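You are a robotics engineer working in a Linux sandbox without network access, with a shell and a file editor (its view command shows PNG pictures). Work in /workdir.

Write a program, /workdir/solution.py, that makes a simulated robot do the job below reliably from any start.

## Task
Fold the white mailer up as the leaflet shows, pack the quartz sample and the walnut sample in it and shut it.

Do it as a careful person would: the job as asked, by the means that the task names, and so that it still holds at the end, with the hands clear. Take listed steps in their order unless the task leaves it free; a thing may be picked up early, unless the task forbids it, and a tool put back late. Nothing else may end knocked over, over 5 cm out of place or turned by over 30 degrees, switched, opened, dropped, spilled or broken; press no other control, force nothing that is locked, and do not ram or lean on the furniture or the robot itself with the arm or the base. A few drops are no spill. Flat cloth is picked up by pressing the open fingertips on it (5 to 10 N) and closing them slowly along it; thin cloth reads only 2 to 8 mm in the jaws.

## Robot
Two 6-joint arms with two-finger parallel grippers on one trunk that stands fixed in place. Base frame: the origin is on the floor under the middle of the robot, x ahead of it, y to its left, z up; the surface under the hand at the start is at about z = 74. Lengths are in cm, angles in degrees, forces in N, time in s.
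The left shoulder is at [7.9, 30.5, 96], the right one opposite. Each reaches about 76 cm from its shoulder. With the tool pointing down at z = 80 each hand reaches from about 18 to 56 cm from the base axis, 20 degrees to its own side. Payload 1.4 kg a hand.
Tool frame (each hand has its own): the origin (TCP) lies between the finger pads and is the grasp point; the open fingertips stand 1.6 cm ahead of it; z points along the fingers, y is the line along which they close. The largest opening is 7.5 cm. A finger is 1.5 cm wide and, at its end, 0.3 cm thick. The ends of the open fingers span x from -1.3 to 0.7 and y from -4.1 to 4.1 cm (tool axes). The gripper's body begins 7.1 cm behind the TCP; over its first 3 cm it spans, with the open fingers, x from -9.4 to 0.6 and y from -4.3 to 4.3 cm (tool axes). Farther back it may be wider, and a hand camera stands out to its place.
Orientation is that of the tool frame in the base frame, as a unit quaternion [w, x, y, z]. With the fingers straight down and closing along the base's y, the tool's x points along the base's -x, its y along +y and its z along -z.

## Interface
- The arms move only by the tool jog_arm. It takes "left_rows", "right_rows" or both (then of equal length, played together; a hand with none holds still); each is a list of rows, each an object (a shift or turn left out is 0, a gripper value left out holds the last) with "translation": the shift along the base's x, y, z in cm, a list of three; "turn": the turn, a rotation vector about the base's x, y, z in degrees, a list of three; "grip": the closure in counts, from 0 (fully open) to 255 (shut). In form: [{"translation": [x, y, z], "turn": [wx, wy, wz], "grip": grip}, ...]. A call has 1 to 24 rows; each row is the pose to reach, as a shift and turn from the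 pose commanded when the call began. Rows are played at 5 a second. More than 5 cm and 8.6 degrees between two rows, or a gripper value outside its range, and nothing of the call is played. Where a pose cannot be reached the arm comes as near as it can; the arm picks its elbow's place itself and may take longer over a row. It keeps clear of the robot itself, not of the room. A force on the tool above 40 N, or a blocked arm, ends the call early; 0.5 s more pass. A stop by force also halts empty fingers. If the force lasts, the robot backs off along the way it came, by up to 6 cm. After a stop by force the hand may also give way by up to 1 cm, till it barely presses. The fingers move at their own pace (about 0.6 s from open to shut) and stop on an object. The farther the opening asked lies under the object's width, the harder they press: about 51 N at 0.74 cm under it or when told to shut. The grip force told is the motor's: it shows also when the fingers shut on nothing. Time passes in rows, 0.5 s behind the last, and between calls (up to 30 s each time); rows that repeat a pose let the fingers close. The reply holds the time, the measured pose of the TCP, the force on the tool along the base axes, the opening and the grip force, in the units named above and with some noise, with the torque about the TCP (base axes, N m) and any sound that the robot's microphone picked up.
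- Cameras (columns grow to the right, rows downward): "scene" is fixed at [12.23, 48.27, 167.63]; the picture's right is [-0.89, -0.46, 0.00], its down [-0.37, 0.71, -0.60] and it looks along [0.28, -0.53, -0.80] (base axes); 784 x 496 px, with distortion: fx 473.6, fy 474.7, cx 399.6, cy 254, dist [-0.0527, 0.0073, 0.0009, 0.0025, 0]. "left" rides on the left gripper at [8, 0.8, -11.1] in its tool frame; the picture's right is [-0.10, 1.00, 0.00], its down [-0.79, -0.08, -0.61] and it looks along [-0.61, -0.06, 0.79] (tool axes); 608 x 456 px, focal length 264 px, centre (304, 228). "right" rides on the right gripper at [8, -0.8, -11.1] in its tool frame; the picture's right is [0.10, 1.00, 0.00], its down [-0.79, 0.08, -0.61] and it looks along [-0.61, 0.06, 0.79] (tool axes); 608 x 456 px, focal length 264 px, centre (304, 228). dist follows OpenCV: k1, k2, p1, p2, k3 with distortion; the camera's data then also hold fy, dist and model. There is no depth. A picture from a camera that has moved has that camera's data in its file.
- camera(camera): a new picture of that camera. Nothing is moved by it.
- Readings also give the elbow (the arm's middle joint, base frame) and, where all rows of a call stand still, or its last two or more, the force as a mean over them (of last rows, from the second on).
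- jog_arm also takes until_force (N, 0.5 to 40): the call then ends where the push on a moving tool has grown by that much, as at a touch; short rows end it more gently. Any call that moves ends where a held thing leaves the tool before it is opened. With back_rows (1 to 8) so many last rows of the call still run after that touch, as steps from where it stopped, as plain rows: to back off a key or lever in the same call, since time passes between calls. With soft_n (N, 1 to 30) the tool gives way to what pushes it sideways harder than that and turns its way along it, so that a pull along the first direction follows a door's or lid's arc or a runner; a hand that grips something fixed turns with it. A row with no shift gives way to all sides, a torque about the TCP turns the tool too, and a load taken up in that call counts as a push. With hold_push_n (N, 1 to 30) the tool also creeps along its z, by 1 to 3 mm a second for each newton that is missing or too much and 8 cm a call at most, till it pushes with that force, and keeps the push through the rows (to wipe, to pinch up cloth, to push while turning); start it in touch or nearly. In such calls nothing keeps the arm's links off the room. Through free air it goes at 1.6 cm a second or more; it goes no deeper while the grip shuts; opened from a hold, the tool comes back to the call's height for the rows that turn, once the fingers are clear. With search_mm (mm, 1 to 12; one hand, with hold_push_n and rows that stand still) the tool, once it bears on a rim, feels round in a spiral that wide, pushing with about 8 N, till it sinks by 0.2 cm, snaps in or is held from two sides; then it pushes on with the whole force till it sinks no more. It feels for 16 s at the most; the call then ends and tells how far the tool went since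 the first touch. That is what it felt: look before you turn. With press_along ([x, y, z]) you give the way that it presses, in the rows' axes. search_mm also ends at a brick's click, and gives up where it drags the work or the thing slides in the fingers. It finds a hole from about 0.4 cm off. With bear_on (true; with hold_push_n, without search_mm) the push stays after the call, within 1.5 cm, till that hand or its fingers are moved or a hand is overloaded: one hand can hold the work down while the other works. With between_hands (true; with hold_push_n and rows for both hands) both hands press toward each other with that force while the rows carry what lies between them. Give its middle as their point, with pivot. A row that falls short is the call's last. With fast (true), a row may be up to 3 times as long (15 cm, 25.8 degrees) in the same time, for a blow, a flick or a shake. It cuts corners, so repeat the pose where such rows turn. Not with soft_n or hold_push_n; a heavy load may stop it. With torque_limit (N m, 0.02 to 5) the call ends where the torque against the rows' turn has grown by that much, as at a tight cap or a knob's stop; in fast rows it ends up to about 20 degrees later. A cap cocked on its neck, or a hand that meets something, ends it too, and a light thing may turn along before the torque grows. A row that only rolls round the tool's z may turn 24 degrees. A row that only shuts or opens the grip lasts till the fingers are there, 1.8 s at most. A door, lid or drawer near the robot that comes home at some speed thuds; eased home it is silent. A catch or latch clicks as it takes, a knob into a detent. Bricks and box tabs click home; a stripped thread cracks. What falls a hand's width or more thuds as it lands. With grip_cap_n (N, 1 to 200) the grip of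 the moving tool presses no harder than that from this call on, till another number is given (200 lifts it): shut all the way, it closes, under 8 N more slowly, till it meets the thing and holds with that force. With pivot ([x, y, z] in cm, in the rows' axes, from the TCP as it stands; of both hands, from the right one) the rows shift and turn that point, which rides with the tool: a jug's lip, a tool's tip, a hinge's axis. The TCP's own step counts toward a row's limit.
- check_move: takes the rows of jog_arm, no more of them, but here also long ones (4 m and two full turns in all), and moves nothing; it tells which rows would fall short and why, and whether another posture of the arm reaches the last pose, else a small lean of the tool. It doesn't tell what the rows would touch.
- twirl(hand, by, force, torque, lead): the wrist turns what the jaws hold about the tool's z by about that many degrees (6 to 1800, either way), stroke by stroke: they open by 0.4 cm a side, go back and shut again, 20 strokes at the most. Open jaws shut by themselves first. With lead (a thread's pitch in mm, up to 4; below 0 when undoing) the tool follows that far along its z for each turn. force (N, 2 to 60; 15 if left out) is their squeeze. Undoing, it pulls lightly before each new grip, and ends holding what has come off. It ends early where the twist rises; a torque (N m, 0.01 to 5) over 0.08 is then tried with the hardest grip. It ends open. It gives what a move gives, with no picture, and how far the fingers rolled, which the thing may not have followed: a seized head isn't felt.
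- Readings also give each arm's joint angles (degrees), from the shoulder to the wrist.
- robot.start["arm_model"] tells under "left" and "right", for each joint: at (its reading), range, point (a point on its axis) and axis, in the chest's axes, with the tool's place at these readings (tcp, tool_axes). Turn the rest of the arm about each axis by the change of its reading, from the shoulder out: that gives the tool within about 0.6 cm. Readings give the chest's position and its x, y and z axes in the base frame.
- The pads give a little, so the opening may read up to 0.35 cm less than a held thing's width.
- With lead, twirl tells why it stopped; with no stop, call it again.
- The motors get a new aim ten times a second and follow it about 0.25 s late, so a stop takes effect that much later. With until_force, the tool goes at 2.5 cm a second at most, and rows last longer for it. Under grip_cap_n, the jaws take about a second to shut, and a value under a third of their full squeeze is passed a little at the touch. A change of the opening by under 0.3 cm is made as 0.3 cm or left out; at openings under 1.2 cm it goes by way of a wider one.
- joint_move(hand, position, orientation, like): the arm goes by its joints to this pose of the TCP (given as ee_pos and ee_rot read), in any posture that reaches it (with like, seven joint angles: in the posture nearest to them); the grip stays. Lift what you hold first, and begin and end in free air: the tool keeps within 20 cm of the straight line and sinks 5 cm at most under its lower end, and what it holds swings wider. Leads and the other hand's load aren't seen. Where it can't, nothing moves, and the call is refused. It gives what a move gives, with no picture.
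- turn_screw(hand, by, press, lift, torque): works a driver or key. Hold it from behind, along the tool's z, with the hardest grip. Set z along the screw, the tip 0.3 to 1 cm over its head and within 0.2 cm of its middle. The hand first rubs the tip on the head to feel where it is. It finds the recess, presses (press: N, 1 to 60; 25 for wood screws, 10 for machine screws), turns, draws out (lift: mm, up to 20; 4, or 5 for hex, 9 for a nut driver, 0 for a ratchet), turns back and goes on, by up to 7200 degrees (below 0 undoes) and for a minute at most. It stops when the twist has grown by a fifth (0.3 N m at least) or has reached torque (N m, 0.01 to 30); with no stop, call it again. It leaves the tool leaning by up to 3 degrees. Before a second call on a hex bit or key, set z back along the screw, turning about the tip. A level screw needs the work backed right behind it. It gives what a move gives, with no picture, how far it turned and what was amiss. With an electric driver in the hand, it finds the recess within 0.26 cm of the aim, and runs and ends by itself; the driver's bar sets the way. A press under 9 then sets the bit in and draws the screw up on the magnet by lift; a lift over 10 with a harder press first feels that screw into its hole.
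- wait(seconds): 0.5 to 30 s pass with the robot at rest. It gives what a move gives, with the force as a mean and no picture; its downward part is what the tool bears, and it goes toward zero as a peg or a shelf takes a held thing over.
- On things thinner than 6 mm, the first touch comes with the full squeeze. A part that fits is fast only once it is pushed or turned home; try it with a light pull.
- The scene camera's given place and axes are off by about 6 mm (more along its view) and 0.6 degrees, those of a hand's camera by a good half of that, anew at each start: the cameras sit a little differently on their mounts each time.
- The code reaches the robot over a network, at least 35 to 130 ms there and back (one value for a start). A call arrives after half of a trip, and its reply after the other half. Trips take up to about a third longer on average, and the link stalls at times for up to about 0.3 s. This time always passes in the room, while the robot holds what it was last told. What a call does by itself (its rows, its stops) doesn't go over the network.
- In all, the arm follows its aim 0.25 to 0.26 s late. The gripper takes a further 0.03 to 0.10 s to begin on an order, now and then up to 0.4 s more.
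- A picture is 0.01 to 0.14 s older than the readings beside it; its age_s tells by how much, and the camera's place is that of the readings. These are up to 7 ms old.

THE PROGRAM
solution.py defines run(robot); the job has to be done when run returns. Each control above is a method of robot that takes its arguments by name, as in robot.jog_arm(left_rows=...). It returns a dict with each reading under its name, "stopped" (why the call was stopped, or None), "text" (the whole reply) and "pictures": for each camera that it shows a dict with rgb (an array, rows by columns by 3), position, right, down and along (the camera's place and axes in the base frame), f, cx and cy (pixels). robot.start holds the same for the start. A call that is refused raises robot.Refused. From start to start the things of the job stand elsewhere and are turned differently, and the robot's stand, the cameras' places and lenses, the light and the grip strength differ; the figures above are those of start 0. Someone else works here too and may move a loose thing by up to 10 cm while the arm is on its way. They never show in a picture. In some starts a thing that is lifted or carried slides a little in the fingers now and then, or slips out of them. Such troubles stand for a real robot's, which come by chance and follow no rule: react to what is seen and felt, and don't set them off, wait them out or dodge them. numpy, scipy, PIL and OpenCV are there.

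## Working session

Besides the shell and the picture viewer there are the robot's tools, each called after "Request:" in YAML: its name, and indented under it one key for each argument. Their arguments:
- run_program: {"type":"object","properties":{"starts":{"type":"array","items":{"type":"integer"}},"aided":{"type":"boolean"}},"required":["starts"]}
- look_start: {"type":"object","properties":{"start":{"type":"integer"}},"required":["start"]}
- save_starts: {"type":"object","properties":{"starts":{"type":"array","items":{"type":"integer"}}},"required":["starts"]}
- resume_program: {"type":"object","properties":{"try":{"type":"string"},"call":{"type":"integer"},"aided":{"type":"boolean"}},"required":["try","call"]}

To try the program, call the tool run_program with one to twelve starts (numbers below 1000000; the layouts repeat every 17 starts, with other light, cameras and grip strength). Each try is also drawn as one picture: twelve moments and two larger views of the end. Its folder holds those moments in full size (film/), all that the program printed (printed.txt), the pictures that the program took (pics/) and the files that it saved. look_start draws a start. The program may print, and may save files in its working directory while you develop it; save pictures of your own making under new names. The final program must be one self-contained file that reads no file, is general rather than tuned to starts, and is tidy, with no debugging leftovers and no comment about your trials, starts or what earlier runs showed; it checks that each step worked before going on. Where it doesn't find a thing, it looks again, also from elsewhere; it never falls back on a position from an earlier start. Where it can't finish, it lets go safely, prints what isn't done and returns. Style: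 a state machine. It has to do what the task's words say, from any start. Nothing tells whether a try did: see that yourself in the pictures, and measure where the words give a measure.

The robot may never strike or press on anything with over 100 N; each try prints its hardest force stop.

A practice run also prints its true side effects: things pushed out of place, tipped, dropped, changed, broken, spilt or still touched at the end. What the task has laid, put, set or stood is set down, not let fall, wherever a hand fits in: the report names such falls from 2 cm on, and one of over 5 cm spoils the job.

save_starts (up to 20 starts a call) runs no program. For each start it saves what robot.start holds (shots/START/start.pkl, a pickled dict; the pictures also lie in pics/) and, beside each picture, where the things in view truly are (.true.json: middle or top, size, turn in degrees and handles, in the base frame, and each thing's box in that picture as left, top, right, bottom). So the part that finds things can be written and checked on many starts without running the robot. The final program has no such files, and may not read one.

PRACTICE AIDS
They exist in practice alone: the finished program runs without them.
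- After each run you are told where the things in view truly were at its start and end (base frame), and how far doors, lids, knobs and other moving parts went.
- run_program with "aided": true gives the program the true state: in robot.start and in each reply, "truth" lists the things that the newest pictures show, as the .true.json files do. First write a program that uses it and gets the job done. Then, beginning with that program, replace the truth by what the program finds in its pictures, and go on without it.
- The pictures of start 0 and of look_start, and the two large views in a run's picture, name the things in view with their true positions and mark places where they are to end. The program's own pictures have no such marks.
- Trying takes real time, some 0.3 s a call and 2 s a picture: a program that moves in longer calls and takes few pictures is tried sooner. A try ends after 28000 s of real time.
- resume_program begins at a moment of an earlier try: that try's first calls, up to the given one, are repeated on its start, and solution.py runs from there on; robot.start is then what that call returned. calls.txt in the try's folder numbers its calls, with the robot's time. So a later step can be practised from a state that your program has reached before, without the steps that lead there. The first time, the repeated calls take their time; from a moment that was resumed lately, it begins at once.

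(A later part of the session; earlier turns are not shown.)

```bash
cd /workdir; cat src/10_geo* src/20_arm* src/30_mailer*
```

```text
import itertools
import math

import cv2
import numpy as np

# ------------------------------------------------------------------ geometry
# Poses are 4 x 4 matrices; lengths are in cm, angles in degrees.

BENCH = 74.0
X, Y, Z = np.eye(3)


def unit(v):
    v = np.asarray(v, float)
    return v / np.linalg.norm(v)


def cos_sin(angle):
    return math.cos(math.radians(angle)), math.sin(math.radians(angle))


def heading(angle):
    return np.array([*cos_sin(angle), 0.0])


def wrap(angle):
    return (angle + 180) % 360 - 180


def rotation(vector):
    return cv2.Rodrigues(np.radians(np.asarray(vector, float)))[0]


def rotation_vector(matrix):
    return np.degrees(cv2.Rodrigues(np.ascontiguousarray(matrix[:3, :3]))[0].ravel())


def pose(place=(0, 0, 0), axes=None):
    result = np.eye(4)
    result[:3, 3] = place
    if axes is not None:
        result[:3, :3] = axes
    return result


def shifted(six):
    """The pose of a shift (first three numbers) and a rotation vector (last three)."""
    return pose(six[:3], rotation(six[3:]))


def turned(axis, point, angle):
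    axes = rotation(np.asarray(axis, float) * angle)
    return pose(point - axes @ point, axes)


def inverse(frame):
    return pose(-frame[:3, :3].T @ frame[:3, 3], frame[:3, :3].T)


def carry(frame, points):
    return np.asarray(points, float) @ frame[:3, :3].T + frame[:3, 3]


def axes_from(z, x):
    z = unit(z)
    x = unit(np.asarray(x, float) - z * np.dot(x, z))
    return np.column_stack([x, np.cross(z, x), z])


def apart(a, b):
    """Distance and angle between two poses."""
    return np.linalg.norm(a[:3, 3] - b[:3, 3]), np.linalg.norm(rotation_vector(b[:3, :3] @ a[:3, :3].T))


def between(a, b, share):
    turn = rotation_vector(b[:3, :3] @ a[:3, :3].T)
    return pose(a[:3, 3] + share * (b[:3, 3] - a[:3, 3]), rotation(share * turn) @ a[:3, :3])


def twist(axis, point):
    """The motion of one degree about an axis, as velocity at the origin and spin."""
    return np.radians(np.concatenate([np.cross(point, axis), axis]))


def free_twists(frame):
    """The motions of one cm along, and one degree about, each axis of a frame."""
    axes = frame[:3, :3].T
    return [np.concatenate([a, np.zeros(3)]) for a in axes] + [twist(a, frame[:3, 3]) for a in axes]


def yaw_of(frame):
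    return math.degrees(math.atan2(frame[1, 0], frame[0, 0]))


# ------------------------------------------------------------------ the arms

HANDS = ('left', 'right')
SHOULDER = {'left': np.array([6.0, 30.0, 96.0]), 'right': np.array([6.0, -30.0, 96.0])}
LINKS = np.array([(0, 0, 0), (2.0, 0, 0), (0, 0, 26.4), (0, 0, 25.23), (0, 0, 7.4), (0, 0, 0)])
JOINT_AXES = (Z, Y, Y, Y, -X, Z)
WRIST = np.array([-4.45, 0.0, -16.6])
JOINT_LOW = np.array([-148, -88, 10, -74.2, -88, -118])
JOINT_HIGH = np.array([148, 118, 161, 101.8, 88, 118])
TIP = np.array([0, 0, 1.6])


def link_frames(hand, joints):
    """The frame of each link, and last that of the tool."""
    frames = [pose(SHOULDER[hand])]
    for link, axis, angle in zip(LINKS, JOINT_AXES, joints):
        frames.append(frames[-1] @ pose(link, rotation(axis * angle)))
    return frames[1:] + [frames[-1] @ pose(-WRIST)]


def joint_twists(frames):
    return [twist(f[:3, :3] @ axis, f[:3, 3]) for f, axis in zip(frames, JOINT_AXES)]


def solve_joints(hand, tool):
    """The joint angles for a pose of the tool; the elbow is straight where that is too far."""
    wrist = carry(tool, WRIST) - SHOULDER[hand]
    yaw = math.atan2(wrist[1], wrist[0])
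    axes = rotation(-Z * math.degrees(yaw)) @ tool[:3, :3]
    side = math.asin(max(-1.0, min(1.0, axes[1, 2])))
    pitch = math.atan2(axes[0, 2], axes[2, 2]) % (2 * math.pi)
    across = np.array([math.cos(pitch), 0, -math.sin(pitch)])
    roll = math.atan2(-across @ axes[:, 1], across @ axes[:, 0])
    upper, fore, last = LINKS[2:5, 2]
    out = math.hypot(wrist[0], wrist[1]) - LINKS[1, 0] - last * math.sin(pitch)
    up = wrist[2] - last * math.cos(pitch)
    bend = math.acos(max(-1.0, min(1.0, (out ** 2 + up ** 2 - upper ** 2 - fore ** 2) / (2 * upper * fore))))
    lift = math.atan2(out, up) - math.atan2(fore * math.sin(bend), upper + fore * math.cos(bend))
    return np.degrees([yaw, lift, bend, pitch - lift - bend, side, roll])


def joint_margin(joints):
    return float(min((joints - JOINT_LOW).min(), (JOINT_HIGH - joints).min()))


def make_balls():
    """Balls that together make up an arm: link (6 is the tool), finger's side or 0, middle and radius."""
    finger = [(0, 0.15, 1.15, 0.5), (-0.1, 0.25, 0.3, 0.65), (-1.2, 0.25, 0.1, 0.55), (-0.1, 0.4, -1.0, 0.8),
              (-1.4, 0.4, -1.0, 0.7), (-2.6, 0.4, -1.2, 0.6), (-0.3, 0.6, -2.6, 1.0), (-2.1, 0.6, -2.6, 0.9),
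              (-3.9, 0.6, -2.7, 0.9), (-0.6, 1.0, -4.5, 1.3), (-3.2, 1.0, -4.5, 1.3), (-5.8, 1.0, -4.6, 1.2),
              (-0.6, 1.3, -6.2, 1.4), (-3.0, 1.3, -6.3, 1.4), (-5.5, 1.3, -6.3, 1.4), (-8.0, 1.3, -6.3, 1.4)]
    balls = [(6, side, x, side * y, z, r) for side in (1, -1) for x, y, z, r in finger]
    balls += [(6, 0, x, y, -8.4, 1.6) for x in (-8, -5.6, -3.2, -0.8) for y in (-3, -1, 1, 3)]
    balls += [(6, 0, -4.45, 0, z, 3.2) for z in (-12, -15, -18)]
    balls += [(6, 0, x, 0, -12.5, 1.0) for x in (0, 2, 4, 6)] + [(6, 0, 8.7, 0, -12.3, 2.2)]
    balls += [(3, 0, x, 0, z, 3.5) for x, z in ((-3, 7.4), (-6, 7.4), (0, 3.5), (-4.5, 2.5), (0, 0))]
    balls += [(2, 0, -5.5 + k * 0.8, 0, 4 * k, 4.0) for k in range(6)] + [(1, 0, 0, 0, z, 4.5) for z in range(2, 30, 5)]
    balls = np.array(balls)
    return balls[:, 0].astype(int), balls[:, 1], balls[:, 2:5], balls[:, 5]


BALL_LINK, BALL_SIDE, BALL_MIDDLE, BALL_RADIUS = make_balls()


def arm_balls(hand, joints, opening):
    """The middles of an arm's balls."""
    frames = np.array(link_frames(hand, joints))[BALL_LINK]
    local = BALL_MIDDLE + np.outer(BALL_SIDE, Y) * opening / 2
    return np.einsum('nij,nj->ni', frames[:, :3, :3], local) + frames[:, :3, 3]


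# ------------------------------------------------------------------ the mailer
# Its frame: x to the right, y from the front wall to the lid, z up from the middle of the floor's thickness.

CARD = 0.3
FLOOR_X, FLOOR_Y = 9.85, 5.66
EAR_X, WING_X = 9.49, 8.75
WALL = 6.3
LID = 10.95
SIDES = {1: '+', -1: '-'}


def mirrored(points, sx, sy=1):
    return [(sx * x, sy * y) for x, y in points]


def both_halves(points):
    return points + mirrored(points, -1)[::-1]


class Panel:
    """A panel of the flat blank: the crease that joins it to its parent, its outline and its cut edges."""

    def __init__(self, parent, crease, outward, outline, cuts=()):
        self.parent = parent
        self.crease = np.array([*crease, 0.0])
        self.outward = np.array([*outward, 0.0])
        self.axis = np.cross(self.outward, Z)
        self.outline = np.array([(x, y, 0.0) for x, y in outline])
        self.middle = self.outline.mean(0)
        self.cuts = [np.array([(x, y, 0.0) for x, y in line]) for line in cuts]


def make_panels():
    ear = [(EAR_X, 5.98), (14.4, 5.98), (14.8, 6.4), (14.8, 10.2), (12.25, 11.62), (EAR_X, 11.8)]
    wing = [(WING_X, 12.15), (9.5, 12.2), (10.5, 12.65), (11.5, 13.3), (12.5, 14.4), (14.17, 16.9), (14.17, 20.45),
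            (WING_X, 22.35)]
    tuck = both_halves([(8.3, 22.9), (8.3, 26.32), (7.98, 27.52), (7.1, 28.4), (5.9, 28.72)])
    panels = {
        'floor': Panel(None, (0, 0), (0, 1), both_halves([(FLOOR_X, -FLOOR_Y), (FLOOR_X, FLOOR_Y)]),
                       [mirrored([(9.0, 1.8), (9.0, 4.15)], sx, sy) for sx in SIDES for sy in SIDES]),
        'front': Panel('floor', (0, -FLOOR_Y), (0, -1), both_halves([(9.6, -FLOOR_Y), (9.6, -12.0)]),
                       [mirrored([(1.3, -12.0), (9.4, -12.0)], s) for s in SIDES]),
        'back': Panel('floor', (0, FLOOR_Y), (0, 1), both_halves([(9.6, FLOOR_Y), (9.6, 11.95)])),
        'lid': Panel('back', (0, 11.95), (0, 1), both_halves([(WING_X, 11.95), (WING_X, 22.9)])),
        'tuck': Panel('lid', (0, 22.9), (0, 1), tuck, [tuck]),
    }
    for s, tag in SIDES.items():
        def strip(parent, x0, y0, x1, y1, more=()):
            edges = [[(x0, y0), (x1, y1)], *more]
            return Panel(parent, (s * x0, 0), (s, 0), mirrored([(x0, -y0), (x1, -y1), (x1, y1), (x0, y0)], s),
                         [mirrored(edge, s, sy) for edge in edges for sy in SIDES])

        def flap(parent, x, outline):
            return Panel(parent, (s * x, 0), (s, 0), outline, [outline])
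        panels['front ear' + tag] = flap('front', EAR_X, mirrored(ear, s, -1))
        panels['back ear' + tag] = flap('back', EAR_X, mirrored(ear, s))
        panels['wing' + tag] = flap('lid', WING_X, mirrored(wing, s))
        panels['outer' + tag] = strip('floor', FLOOR_X, 5.84, 16.15, 5.84)
        panels['rim' + tag] = strip('outer' + tag, 16.15, 5.44, 16.82, 5.44)
        panels['inner' + tag] = strip('rim' + tag, 16.82, 5.44, 23.0, 5.12,
                                      ([(23.0, 0), (23.0, 1.6)], [(23.3, 2.3), (23.3, 3.7)]))
    return panels


PANELS = make_panels()
NAMES = list(PANELS)
HINGES = NAMES[1:]


def lineage(name):
    return [] if name is None else [name] + lineage(PANELS[name].parent)


CARRIES = np.array([[hinge in lineage(name) for hinge in HINGES] for name in NAMES], float)


def edge_samples(spacing=0.7):
    """Points on the cut edges and creases: panel, place, way along, way out of the panel, parent across a crease."""
    samples = []
    for index, panel in enumerate(PANELS.values()):
        lines = [(a, b, -1) for cut in panel.cuts for a, b in zip(cut, cut[1:])]
        if panel.parent:
            ends = [p for p in panel.outline if abs((p - panel.crease) @ panel.outward) < 0.01]
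            lines.append((*ends, NAMES.index(panel.parent)))
        for a, b, parent in lines:
            count = max(1, round(np.linalg.norm(b - a) / spacing) - 1)
            along = unit(b - a)
            out = np.cross(along, Z) * np.sign(np.cross(along, Z) @ (a - panel.middle))
            samples += [(index, a + (b - a) * (k + 1) / (count + 1), along, out, parent) for k in range(count)]
    return [np.array(column) for column in zip(*samples)]


EDGE_PANEL, EDGE_POINT, EDGE_ALONG, EDGE_OUT, EDGE_PARENT = edge_samples()


class Mailer:
    """Where the mailer lies and how far each crease is folded."""

    def __init__(self, frame, angles=None):
        self.frame = frame
        self.angles = {**dict.fromkeys(HINGES, 0.0), **(angles or {})}

    @classmethod
    def lying(cls, x, y, yaw, angles=None):
        return cls(pose((x, y, BENCH + CARD / 2), rotation(Z * yaw)), angles)

    @property
    def centre(self):
        return self.frame[:3, 3]

    @property
    def yaw(self):
        return yaw_of(self.frame)

    def folded(self, angles):
        return Mailer(self.frame, {**self.angles, **angles})

    def level(self):
        return Mailer.lying(*self.centre[:2], self.yaw, self.angles)

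    def moved(self, motion):
        """The mailer after a motion that is given in its own frame."""
        return Mailer(self.frame @ motion, self.angles)

    def frames(self):
        """For each panel the pose that carries it from the flat blank to where it is."""
        frames = {'floor': self.frame}
        for name in HINGES:
            panel = PANELS[name]
            frames[name] = frames[panel.parent] @ turned(panel.axis, panel.crease, self.angles[name])
        return frames

    def outlines(self):
        return {name: carry(frame, PANELS[name].outline) for name, frame in self.frames().items()}
```

```bash
cd /workdir; cat src/40_see* src/42_find* src/45_room*
```

```text
# ------------------------------------------------------------------ seeing the mailer

CAMERAS = ('left', 'right', 'scene')
FINGERTIP = np.array([0.65, 3.85, 0.9])
CALIBRATION_SPREAD = np.array([1.5] * 6 + [0.04, 0.04, 0.06, 0.4, 0.4, 0.4])
SCENE_SPREAD = np.array([0.0] * 6 + [0.6, 0.6, 1.0, 0.6, 0.6, 0.6])
VIEW_SLACK = np.array([0.08, 0.08, 0.08, 0.2, 0.2, 0.2])


class Calibration:
    """For each camera the errors of its arm's six joint readings, and the six of its mount."""

    def __init__(self, errors=None):
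        self.errors = np.zeros((3, 12)) if errors is None else errors

    def true_joints(self, hand, read):
        return read + self.errors[CAMERAS.index(hand), :6]

    def read_joints(self, hand, true):
        return true - self.errors[CAMERAS.index(hand), :6]


class View:
    """A picture, with its camera and how the arms stood."""

    def __init__(self, camera, picture, joints, openings):
        self.camera, self.joints, self.openings = camera, joints, openings
        self.rgb = picture['rgb']
        self.blue = cv2.GaussianBlur(self.rgb[..., 2].astype(np.float32), (0, 0), 0.7)
        self.focal = np.array([picture['f'], picture.get('fy', picture['f'])], float)
        self.middle = np.array([picture['cx'], picture['cy']], float) - 0.5
        self.distortion = picture.get('dist')
        self.frame = pose(picture['position'], axes_from(picture['along'], picture['right']))
        self.mount = self.frame
        if camera in HANDS:
            self.mount = inverse(link_frames(camera, joints[camera])[6]) @ self.frame
        self.slack = np.zeros(6)
        self.twists = np.zeros((18, 6))
        self.clear = None

    def place(self, calibration):
        """Set the camera's pose, and how it would move with each of its errors."""
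        carrier = np.eye(4)
        if self.camera in HANDS:
            frames = link_frames(self.camera, calibration.true_joints(self.camera, self.joints[self.camera]))
            carrier, self.twists[:6] = frames[6], joint_twists(frames)
        mount_error = calibration.errors[CAMERAS.index(self.camera), 6:]
        pivot = pose(FINGERTIP * (1, 0, 1)) if self.camera in HANDS else self.mount
        self.frame = carrier @ pivot @ shifted(mount_error) @ inverse(pivot) @ self.mount @ shifted(self.slack)
        self.twists[6:] = free_twists(carrier @ pivot) + free_twists(self.frame)
        return self

    def mask_arms(self, calibration):
        """Mark the pixels that the arms leave clear."""
        covered = np.zeros(self.blue.shape, np.uint8)
        shell = np.array([unit(p) for p in itertools.product((-1, 0, 1), repeat=3) if any(p)]) * 1.05
        for hand in HANDS:
            middles = arm_balls(hand, calibration.true_joints(hand, self.joints[hand]), self.openings[hand])
            pixels, depth = self.project(middles[:, None] + BALL_RADIUS[:, None, None] * shell)
            for outline in pixels[(depth > 1.5).all(1)]:
                cv2.fillConvexPoly(covered, cv2.convexHull(outline.round().astype(np.int32)), 1)
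        covered = cv2.morphologyEx(covered, cv2.MORPH_CLOSE, np.ones((15, 15), np.uint8))
        self.clear = 1 - cv2.dilate(covered, np.ones((7, 7), np.uint8)).astype(np.float32)
        return self

    def project(self, points):
        local = (points - self.frame[:3, 3]) @ self.frame[:3, :3]
        depth = local[..., 2]
        flat = np.clip(local[..., :2] / np.maximum(depth, 1e-3)[..., None], -8, 8)
        if self.distortion is not None:
            k1, k2, p1, p2, k3 = self.distortion
            x, y = np.moveaxis(np.clip(flat, -1.5, 1.5), -1, 0)
            r2 = x * x + y * y
            k = 1 + r2 * (k1 + r2 * (k2 + r2 * k3))
            flat = np.stack([x * k + 2 * p1 * x * y + p2 * (r2 + 2 * x * x),
                             y * k + p1 * (r2 + 2 * y * y) + 2 * p2 * x * y], -1)
        return flat * self.focal + self.middle, depth

    @staticmethod
    def sample(image, pixels):
        pixels = pixels.astype(np.float32)
        return cv2.remap(image, pixels[..., 0], pixels[..., 1], cv2.INTER_LINEAR)


def mount_shift(views):
    """How far a hand's camera sits off its given place, by where its pictures show the open fingertips."""
    view, image = views[0], np.max([view.blue for view in views], 0)
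    rays, tips = [], []
    for side in SIDES:
        tip = FINGERTIP * (1, side, 1)
        local = carry(inverse(view.mount), tip)
        corner = (local[:2] / local[2] * view.focal + view.middle).round().astype(int) - (25, 26)
        window = image[corner[1]:corner[1] + 62, corner[0]:corner[0] + 50]
        dark, light = np.percentile(window, 5), np.median(window[:8])
        finger = np.clip((light - window) / (light - dark + 1e-6) * 2 - 0.5, 0, 1)
        rows, columns = np.indices(window.shape)
        last_row = np.interp(60, np.cumsum(finger.sum(1)), rows[:, 0] + 0.5)
        end = finger * np.clip(last_row - rows + 0.5, 0, 1)
        pixel = corner + np.array([(end * columns).sum(), (end * rows).sum()]) / (end.sum() + 1e-6)
        ray = view.mount[:3, :3] @ unit([*(pixel - view.middle) / view.focal, 1])
        rays.append(np.eye(3) - np.outer(ray, ray))
        tips.append(rays[-1] @ (tip - view.mount[:3, 3]))
    shift = np.linalg.solve(sum(rays), sum(tips))
    return shift if np.linalg.norm(shift) < 1.5 else np.zeros(3)


def hidden(eye, points, frames, own):
    """Which points lie behind a panel other than the two named for each."""
    covered = np.zeros(len(points), bool)
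    for index, name in enumerate(NAMES):
        back = inverse(frames[name])
        start, ends = carry(back, eye), carry(back, points)
        share = start[2] / (start[2] - ends[:, 2] + 1e-9)
        hits = start + share[:, None] * (ends - start)
        outline = PANELS[name].outline
        out = np.cross(np.roll(outline, -1, 0) - outline, Z)
        out *= (np.sign(((outline - PANELS[name].middle) * out).sum(1)) / np.linalg.norm(out, axis=1))[:, None]
        inside = (hits @ out.T - (outline * out).sum(1)).max(1) < 0.2
        covered |= inside & (share > 0) & (share < 1) & (np.abs(ends[:, 2]) > 0.1) & (own != index).all(1)
    return covered


class Edges:
    """The edges of the mailer that a view should show: white on their inner side."""

    def __init__(self, view, mailer):
        self.view = view
        frames = mailer.frames()
        stack = np.array([frames[name] for name in NAMES])
        axes = stack[EDGE_PANEL, :3, :3]
        points = np.einsum('nij,nj->ni', axes, EDGE_POINT) + stack[EDGE_PANEL, :3, 3]
        along, out = (np.einsum('nij,nj->ni', axes, way) for way in (EDGE_ALONG, EDGE_OUT))
        eye = view.frame[:3, 3]
        sight = (points - eye) / np.linalg.norm(points - eye, axis=1)[:, None]
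        across = np.cross(sight, along)
        across /= np.linalg.norm(across, axis=1)[:, None] + 1e-9
        across *= np.sign((across * out).sum(1))[:, None]
        crease = EDGE_PARENT >= 0
        into_parent = np.einsum('nij,nj->ni', stack[EDGE_PARENT, :3, :3], EDGE_OUT)
        shown = ((across * out).sum(1) > 0.2) & (~crease | ((across * into_parent).sum(1) < -0.05))
        facing = -axes[:, :, 2] * np.sign((axes[:, :, 2] * sight).sum(1))[:, None]
        points = points + CARD / 2 * np.where(crease[:, None], across, facing)
        pixels, depth = view.project(points)
        shown &= (depth > 3) & (view.sample(view.clear, pixels[None])[0] > 0.99)
        shown &= ~hidden(eye, points, frames, np.column_stack([EDGE_PANEL, EDGE_PARENT]))
        self.panel, self.points, self.pixels = EDGE_PANEL[shown], points[shown], pixels[shown]
        tangent = view.project(self.points + 0.01 * along[shown])[0] - self.pixels
        step = (view.project(self.points + 0.01 * across[shown])[0] - self.pixels) / 0.01
        normal = tangent[:, ::-1] * (1, -1) / (np.linalg.norm(tangent, axis=1)[:, None] + 1e-9)
        scale = (normal * step).sum(1)
        self.normal = normal * np.sign(scale)[:, None]
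        gradient = across[shown] * np.abs(scale)[:, None]
        self.response = np.hstack([gradient, np.cross(self.points, gradient)])

    def search(self, reach):
        """For each edge point how many pixels off the picture has it, and how sure that is, from 0 to 1."""
        if not len(self.points):
            return np.zeros(0), np.zeros(0)
        steps = np.arange(-reach - 1.5, reach + 1.6, 0.5)
        pixels = self.pixels[:, None] + self.normal[:, None] * steps[:, None]
        profile = self.view.sample(self.view.blue, pixels)
        clear = self.view.sample(self.view.clear, pixels) > 0.99
        inner, outer = profile[:, :-4], profile[:, 4:]
        drop = (inner - outer) * (clear[:, :-4] & clear[:, 4:])
        contrast = drop / (inner + 10) * np.clip((inner - 60) / 40, 0, 1)
        offsets = steps[2:-2]
        peak = (drop[:, 1:-1] >= drop[:, :-2]) & (drop[:, 1:-1] >= drop[:, 2:])
        sure = np.clip((contrast[:, 1:-1] - 0.04) / 0.15, 0, 1) * peak
        best = (sure * (1 - 0.5 * (offsets[1:-1] / reach) ** 2)).argmax(1)
        rows = np.arange(len(best))
        a, b, c = (drop[rows, best + k] for k in range(3))
        fine = np.clip(0.5 * (a - c) / (a - 2 * b + c - 1e-6), -1, 1)
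        return offsets[best + 1] + 0.5 * fine, sure[rows, best]


def fit(views, mailer, calibration, box_spread, hinge_spread=None, reaches=(8, 5, 3, 3), calibrate=False):
    """Move the mailer's model, and if asked the calibration, till its edges lie on those of the pictures."""
    spread = np.concatenate([box_spread, [(hinge_spread or {}).get(name, 0) for name in HINGES],
                             *(calibrate * s for s in (CALIBRATION_SPREAD, CALIBRATION_SPREAD, SCENE_SPREAD)),
                             np.tile(VIEW_SLACK, len(views))])
    first_camera, first_view = 6 + len(HINGES), 6 + len(HINGES) + 36
    change = np.zeros(len(spread))
    prior, errors = mailer, calibration.errors
    for reach in (*reaches, None):
        angles = {name: prior.angles[name] + d for name, d in zip(HINGES, change[6:])}
        mailer = Mailer(prior.frame @ shifted(change[:6]), angles)
        calibration = Calibration(errors + change[first_camera:first_view].reshape(3, 12))
        for view, slack in zip(views, change[first_view:].reshape(-1, 6)):
            view.slack = slack
            view.place(calibration)
        if reach is None:
            return mailer, calibration
        frames = mailer.frames()
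        hinges = np.array([twist(frames[n][:3, :3] @ PANELS[n].axis, carry(frames[n], PANELS[n].crease))
                           for n in HINGES])
        rows, offsets, weights = [], [], []
        for k, view in enumerate(views):
            edges = Edges(view, mailer)
            offset, sure = edges.search(reach)
            row = np.zeros((len(offset), len(spread)))
            row[:, :6] = edges.response @ np.array(free_twists(mailer.frame)).T
            row[:, 6:first_camera] = (edges.response @ hinges.T) * CARRIES[edges.panel]
            camera = first_camera + 12 * CAMERAS.index(view.camera)
            row[:, camera:camera + 12] = -edges.response @ view.twists[:12].T
            row[:, first_view + 6 * k:first_view + 6 * k + 6] = -edges.response @ view.twists[12:].T
            rows.append(row * spread)
            offsets.append(offset)
            weights.append(sure)
        rows, offsets, weights = np.vstack(rows), np.concatenate(offsets), np.concatenate(weights)
        so_far = change / np.where(spread > 0, spread, 1)
        step = np.zeros(len(spread))
        for scale in reach * np.array([1, 0.5, 0.25, 0.17]):
            weight = weights / (scale ** 2 + (offsets - rows @ step) ** 2) / 4
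            step = np.linalg.solve((rows.T * weight) @ rows + np.eye(len(step)), rows.T @ (weight * offsets) - so_far)
        change = change + step * spread


def agreement(views, mailer, panels=NAMES, reach=2):
    """How many edge points of these panels the pictures bear out, and how many they should show."""
    wanted = [NAMES.index(name) for name in panels]
    found = expected = 0
    for view in views:
        edges = Edges(view, mailer)
        sure = edges.search(reach)[1][np.isin(edges.panel, wanted)]
        found, expected = found + sure.sum(), expected + len(sure)
    return found, expected


# ------------------------------------------------------------------ searching the bench

CELL = 0.5
GRID = np.stack([*np.meshgrid(np.arange(5, 90, CELL), np.arange(-72, 72, CELL), indexing='ij')], -1)


def from_above(view, image, height=BENCH):
    """An image of a view as a map of the bench, and where that map is valid."""
    points = np.dstack([GRID, np.full(GRID.shape[:2], height)])
    pixels, depth = view.project(points)
    steep = view.frame[2, 3] - height > 0.3 * np.linalg.norm(points - view.frame[:3, 3], axis=2)
    return view.sample(image, pixels), (view.sample(view.clear, pixels) > 0.99) & (depth > 3) & steep


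def find_blank(views):
    """The flat blank whose outline lies best on the steps from white to dark."""
    slopes, counts = np.zeros((2, *GRID.shape[:2]), np.float32), np.zeros(GRID.shape[:2], np.float32)
    for view in views:
        blue, valid = from_above(view, view.blue)
        slope = np.array(np.gradient(cv2.GaussianBlur(np.log(blue + 10), (0, 0), 1.0)))
        valid = cv2.erode(valid.astype(np.uint8), np.ones((5, 5), np.uint8))
        slopes += valid * slope / np.maximum(np.hypot(*slope), 0.04)
        counts += valid
    slopes = [cv2.GaussianBlur(slope / np.maximum(counts, 1), (0, 0), 1.0) for slope in slopes]
    cut, half, best = EDGE_PARENT < 0, int(31 / CELL), (-np.inf,)
    for yaw in range(0, 360, 3):
        axes = rotation(Z * yaw)[:2]
        cells = tuple((EDGE_POINT[cut] @ axes.T / CELL + half).round().astype(int).T)
        score = 0
        for slope, outward in zip(slopes, axes @ EDGE_OUT[cut].T):
            kernel = np.zeros((2 * half + 1, 2 * half + 1), np.float32)
            np.add.at(kernel, cells, -outward)
            score = score + cv2.filter2D(slope, -1, kernel, borderType=cv2.BORDER_CONSTANT)
        best = max(best, (score.max(), *GRID[np.unravel_index(score.argmax(), score.shape)], yaw))
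    return Mailer.lying(*best[1:])


# ------------------------------------------------------------------ keeping clear

ROBOT_DECK = (np.array([-20, -45, 81.0]), np.array([15.7, 45, 86.0]))


def slab_distance(points, frame, outline, thickness):
    """About how far points are from a convex slab that lies round the x-y plane of its frame."""
    local = carry(inverse(frame), points)
    out = np.cross(np.roll(outline, -1, 0) - outline, Z)
    out *= (np.sign(((outline - outline.mean(0)) * out).sum(1)) / np.linalg.norm(out, axis=1))[:, None]
    beside = (local @ out.T - (outline * out).sum(1)).max(-1)
    return np.hypot(np.maximum(beside, 0), np.maximum(np.abs(local[..., 2]) - thickness / 2, 0))


class Room:
    """What one arm has to keep clear of: bench, robot, mailer and other slabs."""

    def __init__(self, hand, opening, other_arm, mailer, slabs):
        self.hand, self.opening, self.other_arm = hand, opening, other_arm
        self.slabs = list(slabs)
        if mailer:
            self.slabs += [(frame, PANELS[name].outline, CARD) for name, frame in mailer.frames().items()]

    def clearance(self, postures, fingers=True):
        """For each set of joint angles the least gap round the arm, with or without its fingers."""
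        balls = np.array([arm_balls(self.hand, joints, self.opening) for joints in postures])
        deck = np.linalg.norm(np.maximum(np.maximum(ROBOT_DECK[0] - balls, balls - ROBOT_DECK[1]), 0), axis=-1)
        squares = (balls ** 2).sum(-1)[..., None] + (self.other_arm ** 2).sum(-1) - 2 * balls @ self.other_arm.T
        arm = (np.sqrt(np.maximum(squares, 0)) - BALL_RADIUS).min(-1)
        gaps = [balls[..., 2] - BENCH, deck - 1, arm - 2] + [slab_distance(balls, *slab) for slab in self.slabs]
        return (np.min(gaps, 0) - BALL_RADIUS)[:, fingers | (BALL_SIDE == 0)].min(1)

    def passes(self, a, b, ends, gap):
        """Whether the straight way between two postures is clear; less will do close to the whole way's ends."""
        postures = np.linspace(a, b, int(joint_span(a, b) / 2) + 2)
        needed = np.min([np.minimum(gap, own - 0.3 + np.abs(postures - end).max(1) / 12) for end, own in ends], 0)
        return bool((self.clearance(postures) >= needed).all())

    def way(self, start, goal, gap=2.0):
        """Postures that lead from start to goal clear of everything, or None."""
        ends = list(zip((start, goal), self.clearance([start, goal])))
        if self.passes(start, goal, ends, gap):
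            return [start, goal]
        random = np.random.default_rng(0)
        trees = ([[start]], [[goal]])
        for attempt in range(400):
            tree, other = trees[attempt % 2], trees[1 - attempt % 2]
            branch = tree[random.integers(len(tree))]
            tool = link_frames(self.hand, branch[-1])[6]
            tool[:3, 3] += (Z * random.uniform(0, 1) - tool[:3, 2] * random.uniform(0, 1)) * random.uniform(3, 14)
            stray = random.normal(size=6) * (5, 5, 3, 12, 12, 20) * min(1.0, attempt / 40)
            posture = solve_joints(self.hand, shifted_in_place(tool, stray))
            if joint_margin(posture) < 4 or not self.passes(branch[-1], posture, ends, gap):
                continue
            tree.append(branch + [posture])
            for rest in sorted(other, key=lambda b: joint_span(posture, b[-1]))[:3]:
                if self.passes(posture, rest[-1], ends, gap):
                    way = tree[-1] + rest[::-1]
                    return self.shortened(way[::-1] if attempt % 2 else way, ends, gap)
        return None

    def shortened(self, way, ends, gap):
        for k in range(len(way) - 2, 0, -1):
            if self.passes(way[k - 1], way[k + 1], ends, gap):
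                del way[k]
        return way


def joint_span(a, b):
    return float((np.abs(a - b) * (1.5, 1.5, 1.3, 1, 0.8, 0.5)).max())


def shifted_in_place(tool, six):
    return pose(tool[:3, 3] + six[:3], rotation(six[3:]) @ tool[:3, :3])
```

```bash
cd /workdir; cat src/50_rig* src/60_job* src/62*
```

```text
# ------------------------------------------------------------------ moving

SHUT, OPEN = 0.0, 7.5


class Setback(Exception):
    """A step did not go as it should."""


def quaternion_axes(quaternion):
    w, *vector = unit(quaternion)
    size = np.linalg.norm(vector)
    return rotation(np.array(vector) / (size + 1e-12) * math.degrees(2 * math.atan2(size, w)))


class Rig:
    """Moves the hands to true poses, whatever their readings' errors, and takes pictures."""

    def __init__(self, robot):
        self.robot = robot
        self.reply = robot.start
        self.calibration = Calibration()
        self.command = {hand: self.reading(hand) for hand in HANDS}
        self.lag = {hand: np.zeros(6) for hand in HANDS}
        self.target = {hand: self.tool(hand) for hand in HANDS}
        self.jaws = {hand: OPEN for hand in HANDS}

    def recalibrate(self, calibration):
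        self.calibration = calibration
        self.target = {hand: self.tool(hand) for hand in HANDS}

    def reading(self, hand):
        return pose(self.reply[hand + '_ee_pos'], quaternion_axes(self.reply[hand + '_ee_rot']))

    def joints(self, hand):
        return self.calibration.true_joints(hand, solve_joints(hand, self.reading(hand)))

    def tool(self, hand):
        return link_frames(hand, self.joints(hand))[6]

    def strain(self, hand):
        """How far the fingertips are told to go beyond where they are."""
        return carry(self.target[hand], TIP) - carry(self.tool(hand), TIP)

    def opening(self, hand):
        return self.reply[hand + '_opening']

    def force(self, hand):
        return np.array(self.reply[hand + '_contact_force'], float)

    def as_command(self, hand, tool):
        return link_frames(hand, self.calibration.read_joints(hand, solve_joints(hand, tool)) + self.lag[hand])[6]

    def move(self, paths, jaws=None, step=3.0, turn=7.5, rest=0, **options):
        """Take the hands through their lists of poses together; False if that was cut short.

        jaws gives for a hand its opening, or one for each pose."""
        jaws = jaws or {}
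        paths = {hand: [self.target[hand]] for hand in jaws if hand not in paths} | paths
        count = max(map(len, paths.values()))
        paths = {hand: [self.target[hand], *path] + path[-1:] * (count - len(path)) for hand, path in paths.items()}
        widths = {hand: np.broadcast_to(jaws.get(hand, self.jaws[hand]), count) for hand in paths}
        rows = {hand: [] for hand in paths}
        for k in range(count):
            gaps = np.array([apart(path[k], path[k + 1]) for path in paths.values()])
            parts = max(1, math.ceil((gaps / (step, turn)).max() - 1e-3))
            for hand, path in paths.items():
                before = widths[hand][max(k - 1, 0)]
                rows[hand] += [(between(path[k], path[k + 1], share), before + share * (widths[hand][k] - before))
                               for share in np.arange(1, parts + 1) / parts]
        rows = {hand: row + row[-1:] * rest for hand, row in rows.items()}
        total = len(next(iter(rows.values())))
        return all(self.jog({hand: row[k:k + 22] for hand, row in rows.items()}, options) for k in range(0, total, 22))

    def jog(self, rows, options):
        commands = {hand: [self.as_command(hand, tool) for tool, _ in row] for hand, row in rows.items()}
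        lead = max((np.array(apart(self.command[h], commands[h][0])) / (4.9, 8.4)).max() for h in rows)
        arguments = {}
        for hand, row in rows.items():
            start = self.command[hand]
            extra = [between(start, commands[hand][0], k / math.ceil(lead)) for k in range(1, math.ceil(lead))]
            widths = [row[0][1]] * len(extra) + [width for _, width in row]
            arguments[hand + '_rows'] = [
                {'translation': (aim[:3, 3] - start[:3, 3]).tolist(),
                 'turn': rotation_vector(aim[:3, :3] @ start[:3, :3].T).tolist(),
                 'grip': int(round(255 * (1 - width / OPEN)))} for aim, width in zip(extra + commands[hand], widths)]
        self.reply = self.robot.jog_arm(**arguments, **options)
        cut_short = bool(self.reply['stopped']) or any('reach' in key for key in self.reply)
        for hand, row in rows.items():
            self.command[hand], (self.target[hand], self.jaws[hand]) = commands[hand][-1], row[-1]
            if cut_short:
                self.command[hand], self.target[hand] = self.reading(hand), self.tool(hand)
                self.lag[hand] = np.zeros(6)
        return not cut_short

    def wait(self, seconds):
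        self.reply = self.robot.wait(seconds=seconds)

    def look(self, camera):
        picture = self.robot.camera(camera=camera)['pictures'][camera]
        return self.view(camera, picture)

    def view(self, camera, picture):
        view = View(camera, picture, {hand: solve_joints(hand, self.reading(hand)) for hand in HANDS},
                    {hand: self.opening(hand) for hand in HANDS})
        return view.place(self.calibration).mask_arms(self.calibration)


# ------------------------------------------------------------------ the job

SAMPLE = np.array([10.0, 5.0, 1.8])
SAMPLE_OUTLINE = np.array([(5, 2.5, 0), (-5, 2.5, 0), (-5, -2.5, 0), (5, -2.5, 0)], float)
EYE, SIGHT = np.array([8, 0, -11.1]), unit((-0.36, 0, 0.93))
OWN_SIDE = {'left': 1, 'right': -1}
ON_BENCH = np.array([1, 1, 0, 0, 0, 3.0])
HELD = np.array([1, 1, 0.3, 2, 1, 3.0])


def leaning(toward, lean, camera):
    """The tool's axes with its wrist leaning toward one heading and its camera on the side of another."""
    c, s = cos_sin(lean)
    return axes_from(-c * Z - s * heading(toward), heading(camera))


def moved(tool, shift):
    return pose(tool[:3, 3] + shift, tool[:3, :3])


def raised(tool, height):
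    return moved(tool, height * Z)


def withdrawn(tool, distance):
    return tool @ pose(-distance * Z)


class Stance:
    """Poses of a hand, given in the mailer's frame, mirrored in x if asked, with heights above its underside."""

    def __init__(self, mailer, mirror=1):
        self.origin = carry(mailer.frame, -Z * CARD / 2)
        self.axes = mailer.frame[:3, :3] * (mirror, 1, 1)

    def point(self, place):
        return self.origin + self.axes @ place

    def local(self, point):
        return self.axes.T @ (point - self.origin)

    def hand(self, tip, lean=(0, 0), camera=180, aside=0.0):
        """The fingertips at tip, the wrist leaning toward +x and +y by lean, the camera on the side of that heading.

        With aside, the point that far from the fingertips' middle, to the left of the camera's side, is at tip."""
        back = self.axes @ [*np.tan(np.radians(lean)), 1]
        axes = axes_from(-back, self.axes @ heading(camera))
        across = -axes[:, 1] * np.linalg.det(self.axes)
        return pose(self.point(tip) - axes @ TIP - aside * across, axes)


def behind(angle, radius, gap=0.45):
    """Where, across a crease and above the bench, a fingertip pushes its flap to this angle."""
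    c, s = cos_sin(angle)
    return radius * c + gap * s, CARD / 2 + radius * s - gap * c


def other(hand):
    return HANDS[1 - HANDS.index(hand)]


class Worker:
    """What is known of the bench, and the motions and looks that all steps share."""

    def __init__(self, robot):
        self.rig = Rig(robot)
        self.mailer = None
        self.edge = None
        self.samples = {}
        self.fixtures = []

    def room(self, hand, mailer=None):
        rig, mate = self.rig, other(hand)
        return Room(hand, rig.opening(hand), arm_balls(mate, rig.joints(mate), rig.opening(mate)),
                    mailer or self.mailer, self.fixtures + [(f, SAMPLE_OUTLINE, SAMPLE[2]) for f in self.samples.values()])

    def merit(self, hand, path, mailer=None):
        """How roomy a list of poses is, for the joints and for all but the fingers."""
        postures = [solve_joints(hand, tool) for tool in path]
        return min(min(map(joint_margin, postures)) / 4, self.room(hand, mailer).clearance(postures, False).min())

    def go(self, hand, tool, opening=None):
        """Bring a hand to a pose by a clear way."""
        rig, room = self.rig, self.room(hand)
        opening = rig.jaws[hand] if opening is None else opening
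        room.opening = max(room.opening, opening)
        goal = solve_joints(hand, tool)
        way = room.way(rig.joints(hand), goal) if joint_margin(goal) > 0 else None
        if way is None:
            raise Setback(f'the {hand} hand finds no clear way')
        path = [link_frames(hand, joints)[6] for a, b in zip(way, way[1:])
                for joints in np.linspace(a, b, int(joint_span(a, b) / 6) + 2)[1:]]
        self.move({hand: path}, {hand: opening}, step=4, rest=1)

    def move(self, paths, jaws=None, **options):
        if not self.rig.move(paths, jaws, **options):
            raise Setback('a move was cut short')

    def grip_on(self, hand, panel='front'):
        """For a hand that pinches a panel, the function that gives its pose for each state of the mailer."""
        grip = inverse(self.mailer.frames()[panel]) @ self.rig.tool(hand)
        grip = pose(grip[:3, 3] * (1, 1, 0), axes_from(grip[:3, 2] * (1, 1, 0), grip[:3, 0] * (1, 1, 0)))
        return lambda mailer, angle: mailer.folded({panel: angle}).frames()[panel] @ grip

    def park(self, hand):
        side = OWN_SIDE[hand]
        self.go(hand, pose((26, side * 44, 94), leaning(0, 0, 180 + side * 35)))

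    def overlook(self, hand, point):
        """Hold a hand above its side of the bench, its camera toward a point."""
        side = OWN_SIDE[hand]
        tools = []
        for bearing, lean, far in itertools.product((90, 110, 70, 130), (15, 25, 5), (34, 30)):
            axes = leaning(side * bearing, lean, side * bearing)
            tools.append(pose(point - far * axes @ SIGHT - axes @ EYE, axes))
        self.go(hand, max(tools, key=lambda tool: min(3.0, self.merit(hand, [tool]))))

    def viewpoints(self, hand, target, count=150):
        """Roomy poses from which a hand's camera sees a point past its fingers."""
        random, room, found = np.random.default_rng(1), self.room(hand), []
        for _ in range(count * 6):
            axes = leaning(random.uniform(0, 360), random.uniform(0, 60), random.uniform(0, 360))
            sight = axes @ SIGHT
            tool = pose(target - sight * random.uniform(23, 30) - axes @ EYE, axes)
            if sight[2] < -0.55 and joint_margin(solve_joints(hand, tool)) > 8:
                found.append(tool)
        gaps = room.clearance([solve_joints(hand, tool) for tool in found[:count]]) if found else []
        return [tool for tool, gap in zip(found, gaps) if gap > 3]

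    def calibrate(self):
        """Learn the errors of joints and cameras from pictures of the flat blank."""
        rig, views, errors = self.rig, [], np.zeros((3, 12))
        for hand in HANDS:
            tools = self.viewpoints(hand, carry(self.mailer.frame, (0, 2, 0)))
            postures = np.array([solve_joints(hand, tool) for tool in tools]) * (2, 1, 1, 1, 2, 0.5)
            chosen = [0]
            while len(chosen) < 7:
                chosen.append(int(np.linalg.norm(postures[:, None] - postures[chosen], axis=2).min(1).argmax()))
            for index in sorted(chosen[1:], key=lambda k: postures[k, 5]):
                self.go(hand, tools[index], OPEN)
                views.append(rig.look(hand))
            errors[CAMERAS.index(hand), 6:9] = mount_shift(views[-6:])
            self.park(hand)
        views.append(rig.look('scene'))
        for view in views:
            view.place(Calibration(errors)).mask_arms(Calibration(errors))
        mailer, calibration = fit(views, self.mailer, Calibration(errors), ON_BENCH, None, (30, 20, 12, 8, 5, 3, 2), True)
        found, expected = agreement(views, mailer)
        if found < 0.8 * expected:
            raise Setback('the pictures of the blank do not agree')
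        self.mailer = mailer
        rig.recalibrate(calibration)

    def observe(self, guesses, spread=(), box=ON_BENCH, cameras=CAMERAS):
        """Fit each guess to new pictures, with the creases named in spread free, and keep the best."""
        views = [self.rig.look(camera) for camera in cameras]
        spread = {**dict.fromkeys(HINGES, 1.0), **dict.fromkeys(spread, 8.0)}
        fits = []
        for guess in guesses:
            mailer, _ = fit(views, guess, self.rig.calibration, box, spread, (16, 10, 6, 4, 3, 2))
            found, expected = agreement(views, mailer)
            fits.append((found - 0.3 * expected, found / (expected + 1), mailer, [view.slack for view in views]))
        _, share, self.mailer, slacks = max(fits, key=lambda f: f[0])
        for view, view.slack in zip(views, slacks):
            view.place(self.rig.calibration)
        self.views = views
        self.trace('seen')
        if share < 0.45:
            raise Setback('the mailer does not look as it should')


class Packer(Worker):
    """Moves the samples: first out of the way, later into the box."""

    def sample_grasps(self, frame):
        """Poses of jaws round a sample, the upright ones first."""
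        grasps = []
        for lean, way, flip in itertools.product((0, 15, -15, 30, -30, 45, -45), (0,), (1, -1)):
            c, s = cos_sin(lean)
            axes = axes_from(frame[:3, :3] @ (s, 0, -c), flip * frame[:3, 0])
            grasps.append(pose(carry(frame, (0, 0, -0.5)) - axes @ TIP, axes))
        return grasps

    def move_aside(self, name, hand):
        frame = self.samples.pop(name)
        spots = [pose((max(self.edge + 9, 30), OWN_SIDE[hand] * 50, frame[2, 3]), rotation(Z * yaw))
                 for yaw in range(-180, 180, 30)]
        plans = [(grasp, spot @ inverse(frame) @ grasp, spot) for grasp in self.sample_grasps(frame) for spot in spots
                 if abs(wrap(yaw_of(spot) - yaw_of(frame))) < 100]
        take, leave, spot = max(plans, key=lambda p: min(3, self.merit(hand, [raised(p[0], 4), p[0], p[1]]))
                                - apart(p[0], p[1])[1] / 100 - abs(p[2][1, 0]))
        self.go(hand, raised(take, 4), OPEN)
        self.move({hand: [take]}, step=1.5)
        self.move({}, {hand: SHUT}, rest=3)
        self.trace('taken', [hand])
        self.move({hand: [raised(take, 1), raised(leave, 1), raised(leave, 0.3), leave]}, step=2, rest=1)
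        self.trace('left', [hand])
        self.move({}, {hand: OPEN}, rest=2)
        self.move({hand: [raised(leave, 6)]})
        self.samples[name] = spot
```

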